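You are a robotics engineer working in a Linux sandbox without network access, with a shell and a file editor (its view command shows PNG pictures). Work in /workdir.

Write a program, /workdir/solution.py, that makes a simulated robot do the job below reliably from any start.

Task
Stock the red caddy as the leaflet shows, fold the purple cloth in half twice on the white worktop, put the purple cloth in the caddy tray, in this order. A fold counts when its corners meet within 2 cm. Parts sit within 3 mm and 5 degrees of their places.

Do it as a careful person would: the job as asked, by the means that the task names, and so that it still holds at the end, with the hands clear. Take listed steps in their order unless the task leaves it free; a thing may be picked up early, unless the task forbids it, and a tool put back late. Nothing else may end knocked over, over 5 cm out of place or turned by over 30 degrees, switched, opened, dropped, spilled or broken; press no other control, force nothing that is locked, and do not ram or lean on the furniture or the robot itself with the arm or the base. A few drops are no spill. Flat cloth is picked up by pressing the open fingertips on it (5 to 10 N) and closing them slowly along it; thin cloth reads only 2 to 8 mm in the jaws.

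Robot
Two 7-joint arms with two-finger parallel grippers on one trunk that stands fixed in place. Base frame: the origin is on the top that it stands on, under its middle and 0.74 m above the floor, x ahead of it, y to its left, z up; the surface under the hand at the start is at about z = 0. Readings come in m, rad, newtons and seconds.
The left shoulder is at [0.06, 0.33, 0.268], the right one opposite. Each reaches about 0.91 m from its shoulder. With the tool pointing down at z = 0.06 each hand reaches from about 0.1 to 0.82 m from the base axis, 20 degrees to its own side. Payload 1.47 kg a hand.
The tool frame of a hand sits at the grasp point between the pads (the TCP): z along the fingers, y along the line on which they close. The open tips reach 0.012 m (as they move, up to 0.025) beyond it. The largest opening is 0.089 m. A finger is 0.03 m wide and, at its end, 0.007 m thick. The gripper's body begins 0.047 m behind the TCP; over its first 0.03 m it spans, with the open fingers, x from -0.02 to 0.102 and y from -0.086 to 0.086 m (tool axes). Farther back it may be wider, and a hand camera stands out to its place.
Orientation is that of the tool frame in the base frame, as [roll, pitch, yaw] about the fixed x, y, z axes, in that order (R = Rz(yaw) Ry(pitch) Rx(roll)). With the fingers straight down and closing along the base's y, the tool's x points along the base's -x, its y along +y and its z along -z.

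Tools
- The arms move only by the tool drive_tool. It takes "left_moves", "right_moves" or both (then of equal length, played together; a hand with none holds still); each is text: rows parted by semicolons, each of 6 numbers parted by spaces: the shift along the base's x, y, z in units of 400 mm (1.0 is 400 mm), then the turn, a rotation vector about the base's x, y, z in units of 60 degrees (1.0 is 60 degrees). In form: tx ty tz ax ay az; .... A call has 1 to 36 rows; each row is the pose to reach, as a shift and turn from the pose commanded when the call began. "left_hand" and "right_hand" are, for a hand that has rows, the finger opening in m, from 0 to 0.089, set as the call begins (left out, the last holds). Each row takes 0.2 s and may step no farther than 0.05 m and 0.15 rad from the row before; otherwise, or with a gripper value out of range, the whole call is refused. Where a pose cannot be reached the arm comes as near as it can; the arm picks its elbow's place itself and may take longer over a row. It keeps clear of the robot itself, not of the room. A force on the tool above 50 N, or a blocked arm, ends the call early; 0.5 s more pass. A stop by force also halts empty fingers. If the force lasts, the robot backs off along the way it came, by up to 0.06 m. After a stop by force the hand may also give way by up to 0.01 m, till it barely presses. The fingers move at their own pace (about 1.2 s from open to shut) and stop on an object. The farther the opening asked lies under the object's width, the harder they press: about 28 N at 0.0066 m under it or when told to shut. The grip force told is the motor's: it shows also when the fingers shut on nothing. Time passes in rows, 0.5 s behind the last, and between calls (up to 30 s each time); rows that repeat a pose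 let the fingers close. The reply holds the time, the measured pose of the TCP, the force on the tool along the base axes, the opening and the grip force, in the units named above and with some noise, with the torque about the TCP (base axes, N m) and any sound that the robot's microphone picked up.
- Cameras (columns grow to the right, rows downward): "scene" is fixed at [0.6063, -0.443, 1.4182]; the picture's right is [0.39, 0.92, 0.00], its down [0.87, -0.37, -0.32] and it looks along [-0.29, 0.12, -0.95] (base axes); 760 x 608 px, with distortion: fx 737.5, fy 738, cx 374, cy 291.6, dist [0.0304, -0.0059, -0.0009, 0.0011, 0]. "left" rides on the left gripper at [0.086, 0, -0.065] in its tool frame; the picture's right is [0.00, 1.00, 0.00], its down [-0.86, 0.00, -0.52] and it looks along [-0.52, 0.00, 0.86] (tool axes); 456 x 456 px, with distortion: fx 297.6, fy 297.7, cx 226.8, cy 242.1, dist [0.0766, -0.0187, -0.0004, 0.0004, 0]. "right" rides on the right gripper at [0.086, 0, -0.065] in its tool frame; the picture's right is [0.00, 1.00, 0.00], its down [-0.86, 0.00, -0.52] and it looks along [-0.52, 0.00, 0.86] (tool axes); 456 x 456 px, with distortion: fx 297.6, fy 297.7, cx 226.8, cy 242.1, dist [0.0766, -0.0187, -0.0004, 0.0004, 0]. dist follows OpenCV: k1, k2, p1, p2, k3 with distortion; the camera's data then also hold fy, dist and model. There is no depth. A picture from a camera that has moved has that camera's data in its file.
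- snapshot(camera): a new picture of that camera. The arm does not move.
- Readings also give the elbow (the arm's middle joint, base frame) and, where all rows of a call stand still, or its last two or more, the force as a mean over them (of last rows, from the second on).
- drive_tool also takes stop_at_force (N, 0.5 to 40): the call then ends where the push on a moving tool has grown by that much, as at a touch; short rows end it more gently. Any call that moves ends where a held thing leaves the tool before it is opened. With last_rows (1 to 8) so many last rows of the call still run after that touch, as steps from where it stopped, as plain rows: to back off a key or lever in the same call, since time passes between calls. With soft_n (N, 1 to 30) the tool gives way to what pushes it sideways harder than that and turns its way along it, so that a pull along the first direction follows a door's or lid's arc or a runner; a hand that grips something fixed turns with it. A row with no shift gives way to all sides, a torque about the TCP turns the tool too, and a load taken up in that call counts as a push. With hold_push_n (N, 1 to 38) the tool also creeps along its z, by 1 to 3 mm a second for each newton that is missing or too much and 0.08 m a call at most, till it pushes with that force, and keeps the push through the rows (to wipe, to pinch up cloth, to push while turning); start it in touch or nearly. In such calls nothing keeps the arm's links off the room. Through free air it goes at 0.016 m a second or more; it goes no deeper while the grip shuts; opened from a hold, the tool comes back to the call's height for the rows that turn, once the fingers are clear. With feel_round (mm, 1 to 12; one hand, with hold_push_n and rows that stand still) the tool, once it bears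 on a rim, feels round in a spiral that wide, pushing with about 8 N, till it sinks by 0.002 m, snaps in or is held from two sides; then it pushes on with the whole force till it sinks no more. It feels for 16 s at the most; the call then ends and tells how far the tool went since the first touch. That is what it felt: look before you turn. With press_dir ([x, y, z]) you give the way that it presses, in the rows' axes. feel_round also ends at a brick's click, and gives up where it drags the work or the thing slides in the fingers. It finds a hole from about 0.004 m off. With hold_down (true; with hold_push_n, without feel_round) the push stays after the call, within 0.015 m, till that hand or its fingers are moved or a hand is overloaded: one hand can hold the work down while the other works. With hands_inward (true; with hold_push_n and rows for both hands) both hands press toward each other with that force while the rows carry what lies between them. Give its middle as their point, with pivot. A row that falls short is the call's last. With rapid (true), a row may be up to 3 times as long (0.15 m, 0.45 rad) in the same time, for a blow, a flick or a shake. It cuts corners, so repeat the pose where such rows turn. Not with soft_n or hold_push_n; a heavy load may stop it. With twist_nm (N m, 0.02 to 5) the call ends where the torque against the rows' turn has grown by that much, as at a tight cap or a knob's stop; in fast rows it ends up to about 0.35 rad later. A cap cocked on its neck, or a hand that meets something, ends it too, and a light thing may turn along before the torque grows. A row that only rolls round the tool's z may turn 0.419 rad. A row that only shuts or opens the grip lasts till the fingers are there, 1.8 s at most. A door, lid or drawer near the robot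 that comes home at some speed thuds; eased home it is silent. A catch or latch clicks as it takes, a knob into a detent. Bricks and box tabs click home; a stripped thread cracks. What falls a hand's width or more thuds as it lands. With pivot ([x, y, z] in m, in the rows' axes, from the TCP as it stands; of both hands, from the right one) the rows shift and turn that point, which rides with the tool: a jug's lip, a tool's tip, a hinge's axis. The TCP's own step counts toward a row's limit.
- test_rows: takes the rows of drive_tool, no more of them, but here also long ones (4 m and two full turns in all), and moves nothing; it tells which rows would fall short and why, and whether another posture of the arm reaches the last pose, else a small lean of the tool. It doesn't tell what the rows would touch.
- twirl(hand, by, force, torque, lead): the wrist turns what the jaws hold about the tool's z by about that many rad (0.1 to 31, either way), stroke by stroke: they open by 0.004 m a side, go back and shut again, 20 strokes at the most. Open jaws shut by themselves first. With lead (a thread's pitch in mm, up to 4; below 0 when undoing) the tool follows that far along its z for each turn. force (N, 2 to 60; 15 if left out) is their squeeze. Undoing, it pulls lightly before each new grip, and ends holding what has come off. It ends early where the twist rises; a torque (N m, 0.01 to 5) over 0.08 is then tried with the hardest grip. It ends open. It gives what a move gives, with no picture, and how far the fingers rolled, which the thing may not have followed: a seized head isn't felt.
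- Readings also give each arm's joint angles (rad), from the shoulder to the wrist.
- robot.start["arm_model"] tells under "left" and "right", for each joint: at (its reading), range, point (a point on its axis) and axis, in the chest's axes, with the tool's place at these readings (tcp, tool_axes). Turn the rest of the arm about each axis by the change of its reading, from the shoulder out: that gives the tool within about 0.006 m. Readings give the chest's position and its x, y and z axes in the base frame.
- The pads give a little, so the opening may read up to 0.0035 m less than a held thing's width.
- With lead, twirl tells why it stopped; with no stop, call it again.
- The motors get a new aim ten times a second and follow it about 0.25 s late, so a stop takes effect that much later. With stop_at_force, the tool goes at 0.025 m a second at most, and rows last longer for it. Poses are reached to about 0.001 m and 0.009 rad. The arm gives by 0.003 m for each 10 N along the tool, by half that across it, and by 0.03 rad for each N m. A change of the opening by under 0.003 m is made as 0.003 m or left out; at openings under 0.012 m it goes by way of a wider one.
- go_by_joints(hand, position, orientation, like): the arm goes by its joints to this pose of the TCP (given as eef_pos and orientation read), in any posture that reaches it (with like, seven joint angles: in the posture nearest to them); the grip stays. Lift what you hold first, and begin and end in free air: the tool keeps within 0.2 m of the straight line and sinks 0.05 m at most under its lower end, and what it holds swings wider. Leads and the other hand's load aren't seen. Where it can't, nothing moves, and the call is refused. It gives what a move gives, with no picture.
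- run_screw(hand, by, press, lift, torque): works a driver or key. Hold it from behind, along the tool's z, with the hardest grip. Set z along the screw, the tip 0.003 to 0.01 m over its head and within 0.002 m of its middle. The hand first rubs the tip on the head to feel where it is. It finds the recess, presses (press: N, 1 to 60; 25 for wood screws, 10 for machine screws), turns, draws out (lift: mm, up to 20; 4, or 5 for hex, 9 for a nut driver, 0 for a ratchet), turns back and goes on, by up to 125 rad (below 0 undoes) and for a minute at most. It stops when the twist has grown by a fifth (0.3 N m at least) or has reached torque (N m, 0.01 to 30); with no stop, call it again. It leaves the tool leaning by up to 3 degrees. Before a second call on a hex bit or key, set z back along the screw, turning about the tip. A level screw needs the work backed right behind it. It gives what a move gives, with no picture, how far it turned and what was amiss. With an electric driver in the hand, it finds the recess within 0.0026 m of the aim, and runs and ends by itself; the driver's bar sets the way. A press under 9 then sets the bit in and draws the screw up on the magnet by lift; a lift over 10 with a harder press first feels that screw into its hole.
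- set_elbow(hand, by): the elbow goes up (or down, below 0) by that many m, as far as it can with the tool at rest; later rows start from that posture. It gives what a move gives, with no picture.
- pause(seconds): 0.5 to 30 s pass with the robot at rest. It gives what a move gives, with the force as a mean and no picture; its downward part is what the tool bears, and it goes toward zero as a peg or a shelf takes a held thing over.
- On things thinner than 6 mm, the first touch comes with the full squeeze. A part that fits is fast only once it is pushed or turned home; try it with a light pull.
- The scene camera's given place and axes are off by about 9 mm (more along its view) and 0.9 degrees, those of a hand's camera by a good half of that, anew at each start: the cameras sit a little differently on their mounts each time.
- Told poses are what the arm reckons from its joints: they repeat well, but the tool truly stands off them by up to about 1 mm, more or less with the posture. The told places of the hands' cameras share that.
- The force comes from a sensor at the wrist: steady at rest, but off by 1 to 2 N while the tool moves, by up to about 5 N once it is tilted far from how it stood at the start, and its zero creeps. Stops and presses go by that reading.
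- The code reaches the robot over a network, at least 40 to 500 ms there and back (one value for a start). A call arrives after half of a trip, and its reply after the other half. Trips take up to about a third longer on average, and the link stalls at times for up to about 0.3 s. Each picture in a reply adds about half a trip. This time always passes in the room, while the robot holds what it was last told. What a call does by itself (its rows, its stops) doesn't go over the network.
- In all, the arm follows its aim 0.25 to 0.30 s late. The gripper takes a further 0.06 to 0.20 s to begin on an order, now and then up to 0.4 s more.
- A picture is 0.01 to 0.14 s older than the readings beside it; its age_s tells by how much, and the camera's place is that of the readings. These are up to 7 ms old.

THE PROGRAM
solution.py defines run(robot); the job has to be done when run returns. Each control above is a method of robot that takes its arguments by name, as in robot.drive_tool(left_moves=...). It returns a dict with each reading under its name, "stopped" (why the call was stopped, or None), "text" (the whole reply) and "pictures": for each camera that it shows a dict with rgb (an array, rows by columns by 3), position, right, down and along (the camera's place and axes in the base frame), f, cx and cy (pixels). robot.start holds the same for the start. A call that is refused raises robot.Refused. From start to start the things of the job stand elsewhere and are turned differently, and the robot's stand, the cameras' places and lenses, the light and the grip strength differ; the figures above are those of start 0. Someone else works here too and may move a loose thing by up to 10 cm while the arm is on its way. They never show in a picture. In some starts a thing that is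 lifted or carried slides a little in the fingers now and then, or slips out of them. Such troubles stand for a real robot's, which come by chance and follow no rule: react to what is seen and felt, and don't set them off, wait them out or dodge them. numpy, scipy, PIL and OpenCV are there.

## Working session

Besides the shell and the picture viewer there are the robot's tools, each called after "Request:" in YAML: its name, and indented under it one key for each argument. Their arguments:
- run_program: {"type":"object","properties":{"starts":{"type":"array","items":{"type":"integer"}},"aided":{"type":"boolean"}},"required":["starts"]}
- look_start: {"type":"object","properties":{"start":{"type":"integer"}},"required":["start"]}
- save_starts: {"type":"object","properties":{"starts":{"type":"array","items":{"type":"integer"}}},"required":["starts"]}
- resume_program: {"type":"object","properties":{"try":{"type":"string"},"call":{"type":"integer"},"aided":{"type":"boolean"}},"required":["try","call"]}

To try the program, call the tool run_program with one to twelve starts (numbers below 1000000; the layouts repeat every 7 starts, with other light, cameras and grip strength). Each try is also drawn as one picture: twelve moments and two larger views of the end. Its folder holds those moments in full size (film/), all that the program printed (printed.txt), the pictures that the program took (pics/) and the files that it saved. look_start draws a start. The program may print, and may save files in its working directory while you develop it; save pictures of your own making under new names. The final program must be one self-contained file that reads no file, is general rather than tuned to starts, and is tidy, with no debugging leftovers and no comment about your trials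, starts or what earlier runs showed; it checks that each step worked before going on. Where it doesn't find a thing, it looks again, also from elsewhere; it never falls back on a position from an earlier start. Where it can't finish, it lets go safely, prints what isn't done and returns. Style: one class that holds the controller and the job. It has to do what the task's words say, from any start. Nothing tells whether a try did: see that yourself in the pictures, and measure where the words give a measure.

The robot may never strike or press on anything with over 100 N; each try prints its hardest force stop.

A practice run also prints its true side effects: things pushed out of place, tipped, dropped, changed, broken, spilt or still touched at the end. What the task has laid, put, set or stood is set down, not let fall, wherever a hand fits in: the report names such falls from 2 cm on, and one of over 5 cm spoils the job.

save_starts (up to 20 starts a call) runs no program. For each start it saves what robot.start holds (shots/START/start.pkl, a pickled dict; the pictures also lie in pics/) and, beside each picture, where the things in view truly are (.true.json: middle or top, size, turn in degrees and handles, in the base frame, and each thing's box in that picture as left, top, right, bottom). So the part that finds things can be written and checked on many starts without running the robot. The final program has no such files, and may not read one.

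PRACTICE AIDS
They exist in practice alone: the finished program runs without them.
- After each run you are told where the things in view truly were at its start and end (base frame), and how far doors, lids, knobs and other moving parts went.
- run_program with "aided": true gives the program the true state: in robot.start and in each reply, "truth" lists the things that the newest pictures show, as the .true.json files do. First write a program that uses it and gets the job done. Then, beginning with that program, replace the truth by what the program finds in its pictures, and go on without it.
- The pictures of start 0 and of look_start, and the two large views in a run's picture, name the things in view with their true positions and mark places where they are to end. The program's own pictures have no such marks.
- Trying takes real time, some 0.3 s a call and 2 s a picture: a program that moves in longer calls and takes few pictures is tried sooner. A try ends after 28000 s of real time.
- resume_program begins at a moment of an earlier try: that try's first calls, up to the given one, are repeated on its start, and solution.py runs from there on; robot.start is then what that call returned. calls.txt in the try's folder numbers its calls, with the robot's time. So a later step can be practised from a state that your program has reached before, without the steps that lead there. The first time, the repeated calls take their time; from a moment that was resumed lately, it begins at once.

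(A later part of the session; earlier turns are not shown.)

View /workdir/v/a.png

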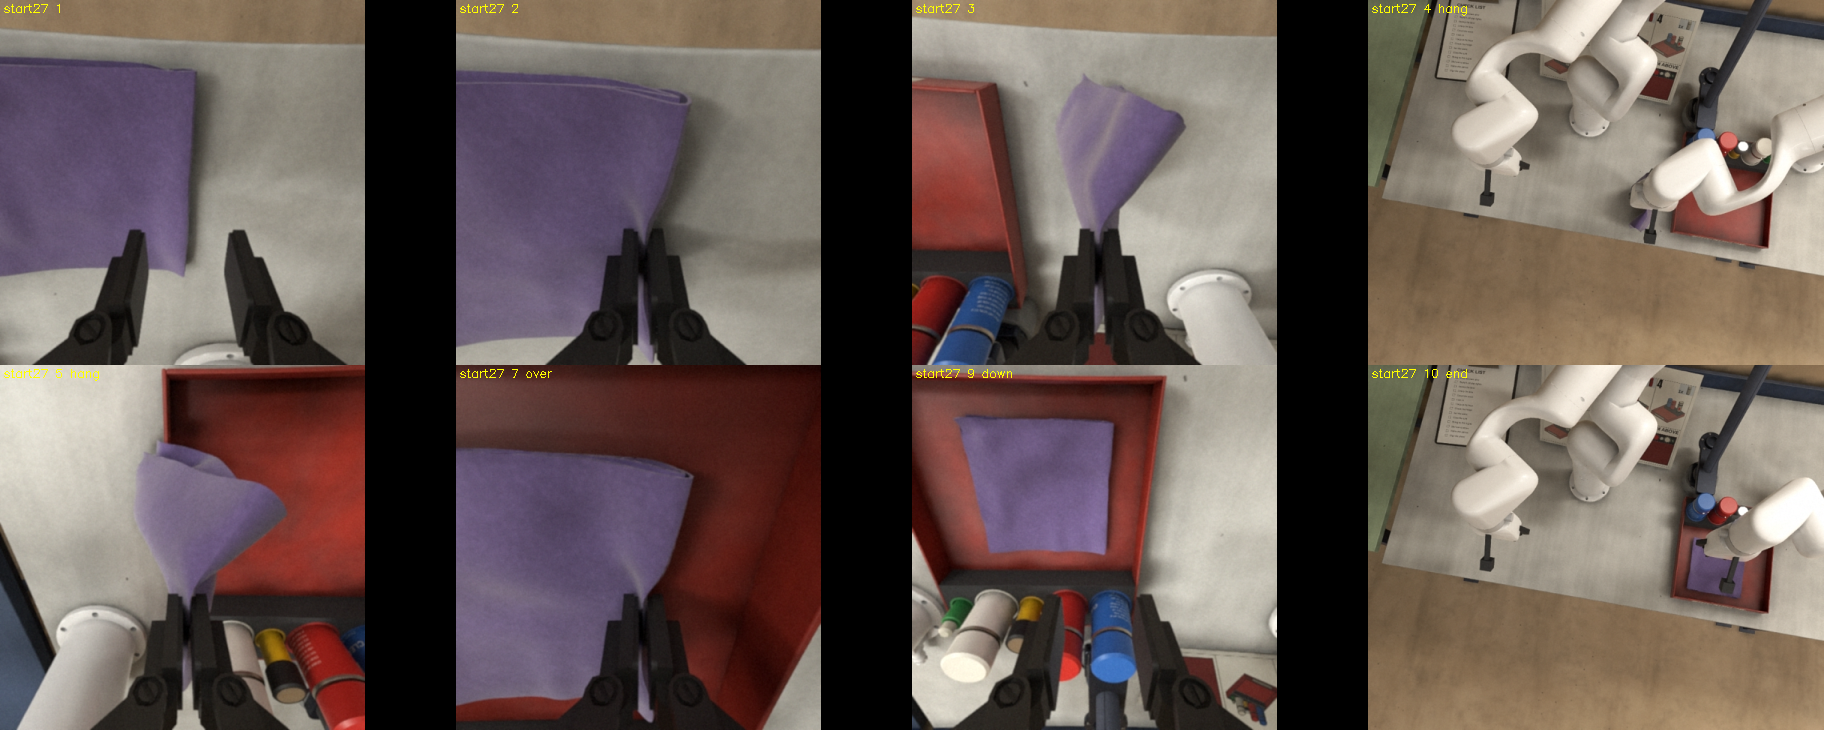

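```bash
cd /workdir; ls; ls src dev; wc -l src/*; cat src/00_head.py
```

```text
dev
mk.sh
mkc.sh
pics
runs
shots
show.sh
solution.py
src
start0
v
dev:
base0.py
c1.py
c10.py
c11.py
c2.py
c3.py
c4.py
c5.py
c6.py
c7.py
c8.py
c9.py
cals.py
cam.py
cl.py
colstat.py
cv.py
dbg.py
e1.py
e10.py
e2.py
e3.py
e4.py
e5.py
e6.py
e7.py
e8.py
e9.py
held.py
kin.py
lg.sh
model.py
mont.py
off.py
pics.py
t1.py
t2.py
t3.py
t4.py
t5.py
t6.py
t7.py
tops.py
zoom.py

src:
00_head.py
10_vision.py
15_cloth_vision.py
20_motion.py
30_stock.py
  197 src/00_head.py
  375 src/10_vision.py
   59 src/15_cloth_vision.py
  156 src/20_motion.py
  452 src/30_stock.py
 1239 total
"""Stocks the caddy, folds the cloth in half twice and lays it in the caddy's tray."""
from types import SimpleNamespace

import cv2
import numpy as np
from scipy import ndimage
from scipy.optimize import least_squares
from scipy.sparse import coo_matrix, csgraph
from scipy.spatial.distance import cdist
from scipy.spatial.transform import Rotation

HANDS = ("left", "right")
UP = np.array([0.0, 0.0, 1.0])

# The kit in the leaflet's order. `profile` is a part's outline as (radius, height) from foot to top, `lines`
# the circles that show on it, `paint` its colours as (colour, from, to), `grip` its width in the jaws, `depth`
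# how far under its top it is taken, `seat` its socket's place along the caddy's row, `ring` that socket's rim.
CAN = dict(profile=[(0.024, 0.0), (0.026, 0.0018), (0.026, 0.098), (0.025, 0.102), (0.025, 0.130), (0.021, 0.134)],
           lines=[(0.026, 0.0958), (0.026, 0.0995), (0.025, 0.102)], grip=0.052, depth=0.024, ring=0.029)
PARTS = [
    SimpleNamespace(name="cleaner can", paint=[("blue", 0.0, 0.094), ("blue", 0.1, 0.13)], seat=-0.0985, **CAN),
    SimpleNamespace(name="dye can", paint=[("red", 0.0, 0.094), ("red", 0.1, 0.13)], seat=-0.0375, **CAN),
    SimpleNamespace(name="developer can", paint=[("white", 0.0, 0.094), ("white", 0.1, 0.13)], seat=0.0615, **CAN),
    SimpleNamespace(name="lamp", paint=[("yellow", 0.0, 0.068), ("black", 0.076, 0.104)], seat=0.012,
                    profile=[(0.0138, 0.0), (0.0138, 0.077), (0.017, 0.077), (0.017, 0.101), (0.014, 0.104)],
                    lines=[(0.017, 0.077)], grip=0.034, depth=0.009, ring=0.017),
    SimpleNamespace(name="crayon", paint=[("green", 0.0, 0.068), ("white", 0.072, 0.086)], seat=0.1095,
                    profile=[(0.012, 0.0), (0.012, 0.0675), (0.009, 0.071), (0.008, 0.071), (0.008, 0.082), (0.004, 0.086)],
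                    lines=[(0.008, 0.071)], grip=0.024, depth=0.005, ring=0.015),
]
HUES = {"red": (-22, 16, 0.35), "yellow": (28, 64, 0.45), "green": (85, 170, 0.25),
        "blue": (190, 236, 0.3), "purple": (243, 305, 0.16)}    # from hue, to hue, least saturation
RIM_Z = 0.0415          # the sockets' rims, above the worktop
FLOOR_Z = 0.004         # the floor of the sockets and of the tray
HEAP_Z = 0.062          # the crumpled cloth is no higher than this
TRAY = (0.039, 0.257, -0.130, 0.130)    # the tray in the caddy's own axes, from the middle of the row
# Upright posts (x, y, radius, top) that the hand keeps off: the mast's bracket, and what stands taller.
BRACKET = (0.045, 0.0, 0.03, 0.104)
TALL = [(-0.005, 0.0, 0.03, 1.0), (0.06, 0.33, 0.055, 1.0), (0.06, -0.33, 0.055, 1.0)] + [
    (-0.14, y, 0.06, 0.3) for y in np.arange(-0.45, 0.0, 0.05)]
WORKTOP = ((-0.15, -0.885), (0.407, 0.405))     # the part of the robot's worktop that the hands get at
JAWS_OPEN = 0.089
CAMERA_AT = np.array([0.086, 0.0, -0.065])                                       # in the tool frame
CAMERA_AXES = np.array([[0, 1, 0], [-0.8556, 0, -0.5177], [-0.5177, 0, 0.8556]])  # right, down, along


class Trouble(Exception):
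    """A step did not work out."""


# ---------------------------------------------------------------- geometry

def unit(v):
    v = np.asarray(v, float)
    return v / np.maximum(np.linalg.norm(v, axis=-1, keepdims=True), 1e-12)


def heading(degrees):
    return np.array([np.cos(np.radians(degrees)), np.sin(np.radians(degrees)), 0.0])


def bearing(v):
    return float(np.degrees(np.arctan2(v[1], v[0])))


def wrap(degrees):
    return (degrees + 180.0) % 360.0 - 180.0


def yaw_of(axes):
    """The way that the tool's camera side faces, whatever its lean."""
    return bearing(np.cross(axes[:, 1], -UP))


def at_height(p, z):
    return np.array([p[0], p[1], z], float)


def turn(vector):
    return Rotation.from_rotvec(vector).as_matrix()


def turn_between(axes, target):
    return Rotation.from_matrix(target @ axes.T).as_rotvec()


def tool(yaw, lean=0.0, toward=None):
    """Fingers down with the camera's side toward `yaw`, the wrist leaning toward `toward` (degrees)."""
    upright = np.column_stack([heading(yaw), heading(yaw - 90.0), -UP])
    return turn(np.radians(lean) * heading((yaw if toward is None else toward) + 90.0)) @ upright


def aimed(eye, target, side):
    """The tool pose that has its camera at `eye`, looking at `target`, the picture's top toward `side`."""
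    along = unit(np.asarray(target, float) - eye)
    right = unit(np.cross(along, heading(side)))
    axes = Rotation.from_matrix(np.column_stack([right, np.cross(along, right), along]) @ CAMERA_AXES).as_matrix()
    return eye - axes @ CAMERA_AT, axes


def tip_reach(opening):
    """How far the fingertips stand beyond the grasp point."""
    return 0.025 - 0.013 * (opening / JAWS_OPEN) ** 2.3


def hand_boxes(opening):
    """The hand as boxes (low corner, high corner) in the tool frame; the first six are the fingers."""
    half, tip = opening / 2, tip_reach(opening)
    finger = [((-0.016, half, tip - 0.02), (0.016, half + 0.009, tip)),
              ((-0.016, half, tip - 0.044), (0.016, half + 0.014, tip - 0.02)),
              ((-0.018, half, -0.06), (0.018, half + 0.04, tip - 0.044))]
    other = [((a[0], -b[1], a[2]), (b[0], -a[1], b[2])) for a, b in finger]
    body = [((-0.025, -0.052, -0.17), (0.036, 0.052, -0.047)),
            ((-0.06, -0.03, -0.12), (-0.025, 0.03, -0.085)),
            ((0.036, -0.02, -0.12), (0.112, 0.02, -0.062))]
    return np.array(finger + other + body)


def hand_points(opening):
    """Points spread through the hand, in the tool frame."""
    points = []
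    for low, high in hand_boxes(opening):
        ticks = [np.linspace(a, b, int((b - a) / step) + 2) for a, b, step in zip(low, high, (0.006, 0.006, 0.015))]
        points.append(np.stack(np.meshgrid(*ticks), -1).reshape(-1, 3))
    return np.vstack(points)


def clearance(points, posts):
    """The least distance, up to 2 cm, from the points to upright posts (x, y, radius, top)."""
    posts = np.reshape(posts, (-1, 4))
    gaps = [0.02]
    for top in np.unique(posts[:, 3]):
        low, some = points[points[:, 2] < top + 0.02], posts[posts[:, 3] == top]
        gaps.append(np.maximum(cdist(low[:, :2], some[:, :2]) - some[:, 2], low[:, 2:] - top).min(initial=0.02))
    return min(gaps)


def nearness(distance, within):
    """1 at no distance, falling smoothly to 0 at `within`."""
    return np.clip(1 - distance / within, 0.0, None) ** 2


def cheapest_way(grid, cost, start, goal):
    """A smooth line over a grid of places, from start to goal, along which the cost sums up least."""
    places, index = grid.reshape(-1, 3), np.arange(cost.size).reshape(cost.shape)
    pairs = [(index[1:], index[:-1]), (index[:, 1:], index[:, :-1]),
             (index[1:, 1:], index[:-1, :-1]), (index[1:, :-1], index[:-1, 1:])]
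    one, other = (np.concatenate([pair[k].ravel() for pair in pairs]) for k in (0, 1))
    weights = np.linalg.norm(places[one] - places[other], axis=1) * (cost.flat[one] + cost.flat[other])
    first, last = (np.linalg.norm((places - end)[:, :2], axis=1).argmin() for end in (start, goal))
    toward = csgraph.dijkstra(coo_matrix((weights, (one, other)), (cost.size, cost.size)), False, last, True)[1]
    cells = [first]
    while cells[-1] != last:
        cells.append(toward[cells[-1]])
    return np.vstack([start, ndimage.gaussian_filter1d(places[cells], 2, axis=0, mode="nearest")[2:-2], goal])


def height_of(part):
    return part.profile[-1][1]


def radius_at(part, height):
    radii, heights = np.transpose(part.profile)
    return np.interp(height, heights, radii, left=0.0, right=0.0)


def above_rim(part):
    """What shows of a seated part, as a part of its own that stands on the rim."""
    cut = RIM_Z - FLOOR_Z
    return SimpleNamespace(
        profile=[(radius_at(part, cut), 0.0)] + [(radius, z - cut) for radius, z in part.profile if z > cut],
        lines=[(radius, z - cut) for radius, z in part.lines],
        paint=[(colour, max(low - cut, 0.0), high - cut) for colour, low, high in part.paint])


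def posts_of(part, foot, axis=UP):
    """Upright posts that together cover a part."""
    if axis[2] > 0.98:
        return [(foot[0], foot[1], radius, foot[2] + top) for radius, top in part.profile[1:]]
    middles = foot + np.outer(np.linspace(0.1, 0.9, 6) * height_of(part), axis)
    return [(x, y, part.grip * 0.6, z + part.grip / 2) for x, y, z in middles]


def part_points(part, foot, axis):
    """Points round a part's foot and top."""
    first = unit(np.cross(axis, UP if abs(axis[2]) < 0.7 else heading(0)))
    angles = np.radians(np.arange(0, 360, 30))[:, None]
    circle = part.grip / 2 * (np.cos(angles) * first + np.sin(angles) * np.cross(axis, first))
    return np.vstack([foot + share * height_of(part) * axis + circle for share in (0.0, 0.5, 1.0)])


def on_caddy(caddy, across, along, z):
    """A point given in the caddy's own axes; `caddy` is (x, y, yaw) of the middle of its row."""
    return at_height(caddy, z) + np.multiply.outer(across, heading(caddy[2])) \
        + np.multiply.outer(along, heading(caddy[2] + 90.0))
```

```bash
cd /workdir; cat src/15_cloth_vision.py; cat src/20_motion.py
```

```text
# ---------------------------------------------------------------- the cloth

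def cloth_plan(views, z=0.002):
    """The cloth from above, a millimetre to the cell: the places that are purple in every view that shows them."""
    def judged(grid):
        pixels = [project(view, grid) for view in views]
        shown = [pick(view.free, at) for view, at in zip(views, pixels)]
        bare = [seen & (sample(view.masks["purple"], at) < 0.5) for view, at, seen in zip(views, pixels, shown)]
        return np.any(shown, axis=0) & ~np.any(bare, axis=0), np.any(shown, axis=0)

    coarse = plan_grid(WORKTOP[0], np.add(WORKTOP[1], 0.06), 0.006, z)
    labels, count = ndimage.label(ndimage.binary_opening(judged(coarse)[0]))
    if not count:
        return None
    spots = coarse[labels == np.bincount(labels[labels > 0]).argmax()]
    grid = plan_grid(spots.min(0) - 0.07, spots.max(0) + 0.07, 0.001, z)
    cloth, shown = judged(grid)
    labels = ndimage.label(ndimage.binary_closing(cloth, iterations=1))[0]
    cloth = ndimage.binary_fill_holes(labels == np.bincount(labels[labels > 0]).argmax())
    outline = max(cv2.findContours(np.uint8(cloth), cv2.RETR_EXTERNAL, cv2.CHAIN_APPROX_NONE)[0], key=len)[:, 0]
    return SimpleNamespace(grid=grid, cloth=cloth, shown=shown, outline=grid[outline[:, 1], outline[:, 0]])


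def on_plan(plan, layer, points):
    return pick(layer, (points - plan.grid[0, 0])[..., 1::-1] / 0.001)


def disc_mean(layer, radius):
    disc = np.float32(np.hypot(*np.ogrid[-radius:radius + 1, -radius:radius + 1]) <= radius)
    return cv2.filter2D(np.float32(layer), -1, disc / disc.sum(), borderType=cv2.BORDER_CONSTANT)


def tips_of(plan):
    """The outline's pointed places, each with the way that it points and the cloth's share of discs round it."""
    shares = np.column_stack([on_plan(plan, disc_mean(plan.cloth, radius), plan.outline) for radius in (7, 16, 32)])
    hidden = on_plan(plan, disc_mean(~plan.shown, 10), plan.outline) > 0.01
    blunt = shares[:, :2].mean(1)
    tips = []
    for k in np.flatnonzero((blunt == ndimage.minimum_filter1d(blunt, 41, mode="wrap")) & (blunt < 0.4) & ~hidden):
        at = plan.outline[k]
        near = plan.grid[plan.cloth & (np.linalg.norm(plan.grid - at, axis=2) < 0.02)]
        if all(np.linalg.norm(at - tip.at) > 0.01 for tip in tips):
            tips.append(SimpleNamespace(at=at, out=unit(at - near.mean(0)), shares=shares[k]))
    return tips


def quadrangle(plan):
    """The corners of the four straight sides that fit the cloth's outline, and how far the outline strays from them."""
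    outline = plan.outline[:, :2]
    corners = cv2.boxPoints(cv2.minAreaRect(np.float32(outline * 1000))) / 1000.0
    for _ in range(3):
        ways = unit(np.roll(corners, -1, 0) - corners)
        normals = ways[:, ::-1] * (1, -1)
        off = np.abs(outline @ normals.T - (corners * normals).sum(1))
        lines = [cv2.fitLine(np.float32(outline[off.argmin(1) == k] * 1000), cv2.DIST_L1, 0, 0.01, 0.01).ravel()
                 for k in range(4)]
        rows = np.array([(way_y, -way_x, (way_y * x - way_x * y) / 1000) for way_x, way_y, x, y in lines])
        corners = np.array([np.linalg.lstsq(rows[[k - 1, k], :2], rows[[k - 1, k], 2], rcond=None)[0] for k in range(4)])
    return np.column_stack([corners, np.zeros(4)]), float(off.min(1).max())
class Job:
    """Drives the two arms through the whole job."""

    def __init__(self, robot):
        self.robot = robot
        self.state = robot.start
        self.arms = robot.start["arm_model"]
        self.chest = np.array(robot.start["chest position"], float)
        self.aim = {hand: self.pose(hand) for hand in HANDS}
        self.mount = {hand: np.zeros(6) for hand in HANDS}
        self.caddy = None
        self.white = {hand: np.full(3, 200.0) for hand in HANDS}
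        self.loose = {}
        self.held = None
        self.tried = []
        self.heap = []
        self.stocked = []

    # ------------------------------------------------------------ the arms

    def pose(self, hand):
        return (np.array(self.state[hand + "_eef_pos"], float),
                Rotation.from_euler("xyz", self.state[hand + "_orientation"]).as_matrix())

    def opening(self, hand):
        return self.state[hand + "_width"]

    def base(self, hand):
        return at_height(self.chest + self.arms[hand]["point"][0], 0.0)

    def around(self, hand, degrees, radius, z):
        return at_height(self.base(hand) + radius * heading(degrees), z)

    def chain(self, hand, angles):
        """The tool's pose and every joint's point and axis at these joint angles."""
        arm = self.arms[hand]
        axes, shift, points, lines = np.eye(3), np.zeros(3), [], []
        for point, axis, change in zip(arm["point"], unit(arm["axis"]), np.subtract(angles, arm["at"])):
            points.append(axes @ (self.chest + point) + shift)
            lines.append(axes @ axis)
            step = turn(lines[-1] * change)
            axes, shift = step @ axes, step @ (shift - points[-1]) + points[-1]
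        return (axes @ (self.chest + arm["tcp"]) + shift, axes @ np.transpose(arm["tool_axes"]),
                np.array(points), np.array(lines))

    def posture(self, hand, position, axes):
        """Joint angles with the elbow up for a tool pose, and how far they miss it."""
        limits = np.array(self.arms[hand]["range"])
        sign = np.sign(self.arms[hand]["axis"][0][2])
        way = bearing(position - 0.247 * axes[:, 2] - self.base(hand))
        roll = wrap(way - yaw_of(axes))
        angles = np.array([np.radians(way) * sign, -0.3, 0.0, 2.0, 0.0, 1.4, np.radians(roll) * sign])
        for _ in range(60):
            now, now_axes, points, lines = self.chain(hand, angles)
            miss = np.r_[position - now, 0.3 * turn_between(now_axes, axes), -0.3 * angles[2]]
            if np.linalg.norm(miss) < 3e-4:
                break
            slope = np.vstack([np.cross(lines, now - points).T, 0.3 * lines.T, 0.3 * np.eye(7)[2]])
            step = np.linalg.solve(slope.T @ slope + 1e-4 * np.eye(7), slope.T @ miss)
            angles = np.clip(angles + step * min(1.0, 0.5 / np.abs(step).max()), limits[:, 0], limits[:, 1])
        return angles, float(np.linalg.norm(miss))

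    def rows_text(self, hand, poses):
        start, start_axes = self.aim[hand]
        rows, before = [], np.zeros(3)
        for position, axes in poses:
            vector = turn_between(start_axes, axes)
            before = min(vector, vector - 2 * np.pi * unit(vector), key=lambda v: np.linalg.norm(v - before))
            rows.append(" ".join(f"{v:.5f}" for v in np.r_[(position - start) / 0.4, before / np.radians(60)]))
        return "; ".join(rows)

    def reaches(self, hand, *poses):
        reply = self.robot.test_rows(**{hand + "_moves": self.rows_text(hand, poses)})
        return "short" not in reply["text"]

    def drive(self, ways, step=0.045, jaws=None, rest=0, **options):
        """Takes each hand through its poses, together; returns why the motion was stopped, if it was."""
        rows = {hand: [self.aim[hand]] for hand in ways}
        for goals in zip(*ways.values()):
            legs = {}
            for hand, (position, axes) in zip(ways, goals):
                start, start_axes = rows[hand][-1]
                legs[hand] = (start, position - start, start_axes, turn_between(start_axes, axes))
            count = max(1, *(int(np.ceil(max(np.linalg.norm(shift) / step, np.linalg.norm(vector) / 0.14)))
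                             for _, shift, _, vector in legs.values()))
            for hand, (start, shift, start_axes, vector) in legs.items():
                rows[hand] += [(start + shift * s, turn(vector * s) @ start_axes)
                               for s in np.arange(1, count + 1) / count]
        rows = {hand: poses[1:] + poses[-1:] * rest for hand, poses in rows.items()}
        for first in range(0, len(next(iter(rows.values()))), 36):
            call = {hand + "_moves": self.rows_text(hand, poses[first:first + 36]) for hand, poses in rows.items()}
            call.update({hand + "_hand": float(width) for hand, width in (jaws or {}).items()})
            self.state = self.robot.drive_tool(**call, **options)
            astray = "out of reach" in self.state["text"] or self.state["stopped"]
            for hand, poses in rows.items():
                self.aim[hand] = poses[first:first + 36][-1]
                if astray or "hold_push_n" in options or not self.arrived(hand, self.aim[hand][0], 0.008):
                    self.aim[hand] = self.pose(hand)
            if astray:
                break
        return self.state["stopped"]

    def move(self, hand, *poses, jaws=None, **options):
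        return self.drive({hand: poses}, jaws=None if jaws is None else {hand: jaws}, **options)

    def shift(self, hand, by, **options):
        return self.move(hand, (self.aim[hand][0] + by, self.aim[hand][1]), **options)

    def set_jaws(self, hand, width):
        return self.move(hand, self.aim[hand], jaws=width)

    def arrived(self, hand, position, within=0.004):
        return np.linalg.norm(self.pose(hand)[0] - position) < within

    def swing(self, hand, position, axes):
        """Goes by the joints, through free air, into the elbow-up posture for this pose."""
        like = self.posture(hand, position, axes)[0]
        try:
            self.state = self.robot.go_by_joints(
                hand=hand, position=position.tolist(), like=like.tolist(),
                orientation=Rotation.from_matrix(axes).as_euler("xyz").tolist())
        except self.robot.Refused:
            return False
        there = not self.state["stopped"] and self.arrived(hand, position)
        self.aim[hand] = (position, axes) if there else self.pose(hand)
        return there

    def along(self, hand, line, axes, step):
        """Even poses along a line, seen from above, that come to `axes` without winding up the wrist."""
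        start, start_axes = self.aim[hand]
        rolls = [wrap(yaw_of(a) - bearing(p - self.base(hand))) for p, a in ((start, start_axes), (line[-1], axes))]
        leans = [turn_between(tool(0), turn(-np.radians(yaw_of(a)) * UP) @ a) for a in (start_axes, axes)]
        covered = np.r_[0.0, np.cumsum(np.linalg.norm(np.diff(line[:, :2], axis=0), axis=1) + 1e-6)]
        count = int(max(covered[-1] / step, abs(rolls[1] - rolls[0]) / 7, np.linalg.norm(leans[1] - leans[0]) / 0.12))
        poses = []
        for s in np.arange(1, count + 1) / (count + 1):
            position = np.array([np.interp(s * covered[-1], covered, line[:, 0]),
                                 np.interp(s * covered[-1], covered, line[:, 1]), np.interp(s, (0, 1), line[[0, -1], 2])])
            yaw = bearing(position - self.base(hand)) + np.interp(s, (0, 1), rolls)
            poses.append((position, turn(np.radians(yaw) * UP) @ turn(leans[0] + s * (leans[1] - leans[0])) @ tool(0)))
        return poses + [(line[-1], axes)]

    def park(self, hand):
        """Turns an arm straight out to its own side, where it is least in the other's way."""
        way = 90.0 if hand == "left" else -90.0
        return self.swing(hand, self.around(hand, way, 0.52, 0.32), tool(way))

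    def look(self, hand):
        """A new picture from a hand's camera, with the camera's corrected place."""
        picture = self.robot.snapshot(camera=hand)["pictures"][hand]
        return view_of(picture, self.mount[hand], self.opening(hand), self.white[hand])

    def look_from(self, hand, eye, target, side):
        """A view from this place, or None if the arm can't get its camera there."""
        return self.look(hand) if self.swing(hand, *aimed(np.array(eye, float), target, side)) else None
```

```bash
cd /workdir; cat dev/cl.py; cat dev/dbg.py; cat mkc.sh mk.sh; cat dev/lg.sh; cat dev/e9.py
```

```text
def resumed(robot,n):
    spy=Spy(robot); j=Job(spy)
    for h in HANDS: j.white[h],j.mount[h],j.caddy=(np.array(x) for x in CALS[n][h])
    j.stocked=list(PARTS); spy.extra=lambda:dict(mount=dict(j.mount),white=dict(j.white),caddy=j.caddy)
    return spy,j
def scene(spy,tag=''):
    spy.tag=tag; r=spy.snapshot(camera='scene'); return corners(spy,tag)
def corners(spy,tag=''):
    t=spy.truth['purple cloth']; c=np.array(t['own_corners'])
    print(f"[{spy.last['time_s']:.0f} s{spy.n-1}]",tag,np.round(c*1000).astype(int).tolist(),'open',t.get('lies_open'),'top',t.get('top_z')); return c
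def hands(j):
    for h in HANDS: print('   ',h,j.pose(h)[0],'w',j.opening(h),'F',j.state[h+'_ft_force'],'q',np.round(j.state[h+'_joint angles'],2))
def tipped(point,axes,opening=0.0):
    """tool pose whose lowest fingertip edge is at point"""
    return np.array(point)-axes@[0.015*np.clip(-axes[2,0]/0.1,-1,1),0,tip_reach(opening)],axes
def pinch(j,hand,point,axes,opening=0.04,push=7):
    j.move(hand,tipped(point+UP*0.015,axes,opening),jaws=opening,rest=2)
    j.move(hand,tipped(point-UP*0.012,axes,opening),step=0.004,stop_at_force=4)
    j.move(hand,j.aim[hand],rest=2,hold_push_n=push)
    j.move(hand,j.aim[hand],jaws=0.0,rest=8,hold_push_n=push)
    print('pinch',hand,j.opening(hand),j.pose(hand)[0])
def path(j,pts,yl,yr,RL,RR,**k):
    return j.drive({'left':[tipped([x,yl,z],RL) for x,z in pts],'right':[tipped([x,yr,z],RR) for x,z in pts]},**k)
def overview(j,spy,tag):
    j.park('left'); j.swing('right',np.array([0.30,-0.24,0.27]),tool(0,-8)); spy.tag=tag; v=j.look('right'); corners(spy,tag); return v
def lay_forward(j,spy,yl,yr,RL,RR,x0=0.16,x1=0.40,hang=0.28):
    path(j,[(x0,hang+0.05),(x0,hang-0.01)],yl,yr,RL,RR,rest=3); corners(spy,'touch')
    path(j,[((x0+x1)/2,0.11),(x1,0.012)],yl,yr,RL,RR,step=0.02,rest=2)
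def release(j,hs=HANDS,w=0.04,up=0.1):
    j.drive({h:[j.aim[h]] for h in hs},jaws={h:w for h in hs})
    j.drive({h:[(j.aim[h][0]+UP*up,j.aim[h][1])] for h in hs},step=0.025)
def taut(j,limit=3.0,step=0.008,most=30):
    for k in range(most):
        d=unit(j.aim['left'][0]-j.aim['right'][0])
        f=(np.array(j.state['right_ft_force'])-j.state['left_ft_force'])@d/2
        if f>limit: break
        j.drive({'left':[(j.aim['left'][0]+d*step/2,j.aim['left'][1])],'right':[(j.aim['right'][0]-d*step/2,j.aim['right'][1])]},rest=2)
    print('taut',np.linalg.norm(j.pose('left')[0]-j.pose('right')[0]),f)
def tip_near(j,hand,at,side,h=0.16):
    """look from straight above at the tip nearest to `at`"""
    R=tool(side); p=at_height(at+0.015*heading(side),h)-R@CAMERA_AT
    if np.linalg.norm(p-j.aim[hand][0])<0.15 and np.linalg.norm(turn_between(R,j.aim[hand][1]))<1.2: j.move(hand,(p,R),jaws=0.06,rest=1)
    else: j.swing(hand,p,R)
    v=j.look(hand); pl=cloth_plan([v]); ts=tips_of(pl)
    return min(ts,key=lambda t:np.linalg.norm(t.at-at))
def pinch2(j,hand,point,axes,opening=0.04,push=7,slow=False):
    j.move(hand,tipped(point+UP*0.012,axes,opening),jaws=opening,rest=1)
    j.move(hand,tipped(point-UP*0.012,axes,opening),step=0.005,stop_at_force=4)
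    j.move(hand,j.aim[hand],rest=2,hold_push_n=push)
    if slow:
        for w in np.arange(opening-0.008,0.011,-0.008): j.move(hand,j.aim[hand],jaws=w,rest=1,hold_push_n=push)
    j.move(hand,j.aim[hand],jaws=0.0,rest=5,hold_push_n=push)
    return j.opening(hand)
def pinch_both(j,spots,opening=0.04,push=7):
    """spots: {hand:(point,axes)}"""
    j.drive({h:[tipped(p+UP*0.012,R,opening)] for h,(p,R) in spots.items()},jaws={h:opening for h in spots},rest=1)
    for h,(p,R) in spots.items():
        j.move(h,tipped(p-UP*0.012,R,opening),step=0.005,stop_at_force=4)
        j.move(h,j.aim[h],rest=2,hold_push_n=push)
        j.move(h,j.aim[h],jaws=0.0,rest=5,hold_push_n=push)
        print('pinch',h,j.opening(h),j.pose(h)[0]-p)
def gaps(c):
    d=cdist(c,c)*1000; return ' '.join('%d%d:%.0f'%(a,b,d[a,b]) for a in range(4) for b in range(a+1,4))
def pairpath(j,pts,off,RL,RR,**k):
    off=np.array(off)
    return j.drive({'left':[tipped(np.array(p)+off,RL) for p in pts],'right':[tipped(np.array(p)-off,RR) for p in pts]},**k)

import pickle, time
np.set_printoptions(precision=4, suppress=True, linewidth=170)
class Spy:
    """wraps the robot: saves every picture with the state, logs stops"""
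    def __init__(s,robot,verbose=False):
        s._r=robot; s.Refused=robot.Refused; s.start=dict(robot.start); s.start.setdefault('arm_model',MODEL); s.last=s.start; s.n=0; s.tag=''; s.truth={}; s.verbose=verbose; s.t0=time.time(); s.limit=1e9
        s.note(s.start)
    def note(s,r):
        for t in r.get('truth') or []: s.truth[t['name']]=t
    def __getattr__(s,name):
        f=getattr(s._r,name)
        def call(**kw):
            if time.time()-s.t0>s.limit: raise TimeoutError('dev limit')
            try: r=f(**kw)
            except s.Refused as x:
                print('  REFUSED',name,str(x)[:150]); raise
            if name=='snapshot':
                s.note(r); c=kw['camera']; d=dict(r['pictures'][c]); d['truth']=r.get('truth'); d['tag']=s.tag; d['hand']=c
                d['state']={k:v for k,v in s.last.items() if k not in('pictures','text','truth','arm_model')}
                d['extra']=s.extra() if 'extra' in s.__dict__ else None
                pickle.dump(d,open(f's{s.n:03d}_{c}.pkl','wb')); s.n+=1
            elif name!='test_rows':
                s.last=r
                far='out of reach' in r['text']
                if far or (r['stopped'] and 'stop_at_force' not in kw) or s.verbose:
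                    for h in HANDS:
                        if h+'_moves' in kw or kw.get('hand')==h: print(f"  [{r['time_s']:.1f}] {s.tag} {name} {h} {np.array(r[h+'_eef_pos'])} w {r[h+'_width']} F {r[h+'_ft_force']} q {np.round(r[h+'_joint angles'],2)} {'SHORT' if far else ''} {r['stopped'] or ''}")
                if far and s.verbose is not None: print('     ',[l[:300] for l in r['text'].split('\n') if 'reach' in l])
                for l in r['text'].split('\n'):
                    if any(k in l.lower() for k in('sound','thud','heard','microphone')): print(f"  [{r['time_s']:.1f}] SOUND",l[:200])
            return r
        return call
import builtins
_logf=[None]
def print(*a,**k):
    if _logf[0] is None: _logf[0]=open('log.txt','w')
    builtins.print(*a,**k,file=_logf[0]); _logf[0].flush()
def brief(v):
    if isinstance(v,SimpleNamespace): return getattr(v,'name','view')
    if isinstance(v,np.ndarray): return str(np.round(v,4)).replace('\n','') if v.shape!=(3,3) else 'yaw%.0f/z%s'%(bearing(np.cross(v[:,1],-UP)),np.round(v[:,2],2)) if v.size<10 else 'arr'
    if isinstance(v,(tuple,list)): return '('+', '.join(brief(x) for x in v)+')' if len(v)<6 else '[%d]'%len(v)
    if isinstance(v,float): return '%.4f'%v
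    return str(v)[:60]
def trace(j,spy,names):
    spy.extra=lambda:dict(mount=dict(j.mount),white=dict(j.white),caddy=j.caddy)
    for n in names:
        def mk(n,f):
            def g(*a,**k):
                old=spy.tag; spy.tag=n
                try: r=f(*a,**k)
                except Trouble as e:
                    print(f"[{spy.last['time_s']:.0f}] {n} TROUBLE {str(e)[:90]}"); raise
                finally: spy.tag=old
                print(f"[{spy.last['time_s']:.0f} s{spy.n-1}] {n}",' '.join(brief(x) for x in a if isinstance(x,(SimpleNamespace,str)))[:30],'->',brief(r) if not(isinstance(r,np.ndarray) and r.size>12) else 'arr')
                if n=='survey': print('   ',{k:brief(v) for k,v in j.loose.items()})
                return r
            return g
        setattr(j,n,mk(n,getattr(j,n)))
#!/bin/bash
cd /workdir; ./mk.sh src/00_head.py src/10_vision.py $(ls src/15_*.py 2>/dev/null) src/20_motion.py src/30_stock.py $(ls src/40_*.py 2>/dev/null) dev/model.py dev/cals.py dev/dbg.py dev/cl.py "$@"; python3 -c "import solution"
#!/bin/bash
cat "$@" > /workdir/solution.py
#!/bin/bash
# short log of a run folder
for d in "$@"; do echo "== $d"; grep -v -e "^{" -e "^    {" -e "insert .* None" -e "is_seated.*True" -e "take .* None" -e "measure_held.*None" -e "  held" -e "^Trying" -e "stock_part" $d/log.txt | sed -e 's/stopped in row \([0-9]*\) (right hand)://' -e 's/; the comm.*//' -e 's/F \[.*q \[[^]]*\]//' | cut -c1-${W:-150} | head -${N:-16}; done
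def run(robot):
    spy=Spy(robot); j=Job(spy); spy.limit=500
    trace(j,spy,['survey','take','measure_held','insert','is_seated','set_in_tray','refind_caddy','free_hand','measure_lying','pick_lying','roll_free'])
    mh=j.measure_held
    def mh2(p,v): mh(p,v); print('     held',brief(j.held))
    j.measure_held=mh2
    try:
        j.park('right'); j.calibrate('left'); j.park('left'); j.calibrate('right'); print(j.mount,j.caddy,j.white)
        j.stock()
    except (Trouble,TimeoutError) as e: print('GAVE UP',e); return
    j.swing('right',np.array([0.33,-0.27,0.30]),tool(10)); j.look('right')
    print('real',time.time()-spy.t0)
```

```bash
cd /workdir; cat src/10_vision.py | sed -n 1,130p
```

```text
# ---------------------------------------------------------------- pictures

def view_of(picture, mount, opening, white):
    """A hand camera's picture, balanced to the worktop's `white`, with its lens and corrected place."""
    told_axes = Rotation.from_matrix(np.column_stack([picture[k] for k in ("right", "down", "along")])).as_matrix()
    view = SimpleNamespace(
        rgb=np.asarray(picture["rgb"], np.float32) / np.float32(white),
        focal=np.array([picture["f"], picture["fy"]]), middle=np.array([picture["cx"], picture["cy"]]),
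        dist=np.array(picture["dist"], float), told=(np.array(picture["position"], float), told_axes))
    remount(view, mount)
    covered = np.zeros(view.rgb.shape[:2], np.uint8)
    for low, high in hand_boxes(opening)[:6]:
        corners = np.stack(np.meshgrid(*zip(low, high)), -1).reshape(-1, 3)
        pixels = project(view, view.told[0] + (corners - CAMERA_AT) @ CAMERA_AXES.T @ told_axes.T)
        cv2.fillConvexPoly(covered, cv2.convexHull(pixels.astype(np.int32)), 1)
    view.free = cv2.dilate(covered, np.ones((11, 11), np.uint8)) == 0
    view.free[[0, 1, -2, -1], :] = view.free[:, [0, 1, -2, -1]] = False
    hue, tint, light = cv2.split(cv2.cvtColor(cv2.GaussianBlur(view.rgb, (0, 0), 0.8), cv2.COLOR_RGB2HSV))
    view.masks = {name: ((hue - low) % 360 < high - low) & (tint > least) & (light > 0.1)
                  for name, (low, high, least) in HUES.items()}
    view.masks["black"] = (light < 0.42) & (tint < 0.45)
    view.masks["white"] = (light > 0.4) & (tint < 0.3) & ~view.masks["purple"]
    return view


def remount(view, mount):
    """Sets a view's camera off its told place by `mount`: a shift and a turn in the camera's axes."""
    view.eye = view.told[0] + view.told[1] @ mount[:3]
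    view.axes = view.told[1] @ turn(mount[3:])


def project(view, points):
    ahead = (points - view.eye) @ view.axes
    depth = np.maximum(ahead[..., 2], 1e-3)
    x, y = np.clip(ahead[..., 0] / depth, -9, 9), np.clip(ahead[..., 1] / depth, -9, 9)
    k1, k2, p1, p2 = view.dist[:4]
    square = np.minimum(x * x + y * y, 1.6)
    gain = 1 + k1 * square + k2 * square ** 2
    return np.stack([x * gain + 2 * p1 * x * y + p2 * (square + 2 * x * x),
                     y * gain + 2 * p2 * x * y + p1 * (square + 2 * y * y)], -1) * view.focal + view.middle


def pick(image, pixels):
    """The image's nearest values at the pixels; beyond its border, the border's."""
    column = np.clip(np.rint(pixels[..., 0]), 0, image.shape[1] - 1).astype(np.intp)
    row = np.clip(np.rint(pixels[..., 1]), 0, image.shape[0] - 1).astype(np.intp)
    return image[row, column]


def sample(image, pixels):
    """The image's interpolated values at a two-dimensional array of pixels."""
    return cv2.remap(np.asarray(image, np.float32), pixels.astype(np.float32), None, cv2.INTER_LINEAR,
                     borderMode=cv2.BORDER_REPLICATE)


def plan_grid(low, high, step, z):
    """Level points: x grows with the row and y with the column."""
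    x, y = np.meshgrid(np.arange(low[0], high[0], step), np.arange(low[1], high[1], step), indexing="ij")
    return np.dstack([x, y, np.full_like(x, z)])


def white_of(view):
    """The colour of the bare worktop in a view that shows enough of it."""
    pixels = project(view, plan_grid((0.0, -0.8), (0.38, 0.38), 0.01, 0.0))
    colours = pick(view.rgb, pixels)[pick(view.free, pixels)]
    plain = colours[colours.min(1) > 0.62 * colours.max(1)]
    return np.median(plain[plain.sum(1) >= np.percentile(plain.sum(1), 50)], axis=0)


def peak(curves):
    """Where each row is highest, to a fraction of a step, and how high."""
    best = np.clip(curves.argmax(1), 1, curves.shape[1] - 2)
    before, top, after = (curves[np.arange(len(curves)), best + k] for k in (-1, 0, 1))
    return best + np.clip(0.5 * (before - after) / np.minimum(before - 2 * top + after, -1e-9), -1, 1), top


def across(view, points, tangents):
    """The pixels of points on curves, and the curves' normals in the picture."""
    pixels = project(view, points)
    along = unit(project(view, points + 1e-3 * tangents) - pixels)
    return pixels, np.stack([along[..., 1], -along[..., 0]], -1)


# ---------------------------------------------------------------- the caddy

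def rough_caddy(view):
    """(x, y, yaw) of the caddy from its red tray beside its dark row of sockets, or None."""
    step = 0.006
    grid = plan_grid((-0.2, -0.6), (0.6, 0.6), step, 0.025)
    pixels = project(view, grid)
    red, dark, white = (np.float32(pick(view.masks[name] & view.free, pixels)) for name in ("red", "black", "white"))
    offsets = plan_grid((-0.3, -0.3), (0.301, 0.301), step, 0.0)
    best = (0.0, None)
    for yaw in range(-180, 180, 4):
        x, y = offsets @ heading(yaw), np.abs(offsets @ heading(yaw + 90))
        tray = np.float32((x > TRAY[0]) & (x < TRAY[1]) & (y < TRAY[3]))
        row = np.float32((np.abs(x) < TRAY[0]) & (y < TRAY[3]))
        score = sum(cv2.filter2D(image, -1, kernel, borderType=cv2.BORDER_CONSTANT)
                    for image, kernel in ((red - white, tray), (dark - white - red / 2, row))) / tray.sum()
        at = np.unravel_index(score.argmax(), score.shape)
        if score[at] > best[0]:
            best = (score[at], np.r_[grid[at][:2], yaw])
    return best[1] if best[0] > 0.5 else None


def rim_points(caddy, parts, out=0.0):
    """Points on the sockets' rims (or `out` beyond them), except where neighbouring rims touch."""
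    angles = np.radians([a for a in range(0, 360, 6) if abs(a % 180 - 90) > 22])
    return np.concatenate([on_caddy(caddy, np.multiply.outer(np.cos(angles), part.ring + out),
                                    part.seat + np.multiply.outer(np.sin(angles), part.ring + out), RIM_Z)
                           for part in parts])


def match_rims(view, caddy, parts, spread):
    """The caddy's place, within `spread` of the given one, at which the rims show best; and how well."""
    grid = plan_grid(caddy[:2] - 0.2, caddy[:2] + 0.2, 0.001, RIM_Z)
    pixels = project(view, grid)
    light = cv2.GaussianBlur(sample(view.rgb.max(2), pixels), (0, 0), 0.8)
    ridge = cv2.morphologyEx(light, cv2.MORPH_TOPHAT, cv2.getStructuringElement(cv2.MORPH_ELLIPSE, (7, 7)))
    ridge = np.minimum(ridge / 0.12, 1.0) * pick(view.free, pixels)
    shifts = plan_grid((-spread, -spread), (spread, spread), 0.001, 0.0).reshape(-1, 3)
    best = (-1.0, None)
    for yaw in caddy[2] + np.arange(-400 * spread, 400 * spread + 0.1, 1.0):
        cells = (rim_points(np.r_[caddy[:2], yaw], parts) + shifts[:, None] - grid[0, 0]) / 0.001
        scores = pick(ridge, cells[..., 1::-1]).mean(1)
        if scores.max() > best[0]:
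            best = (scores.max(), np.r_[caddy[:2] + shifts[scores.argmax(), :2], yaw])
    return best[1], best[0]
```

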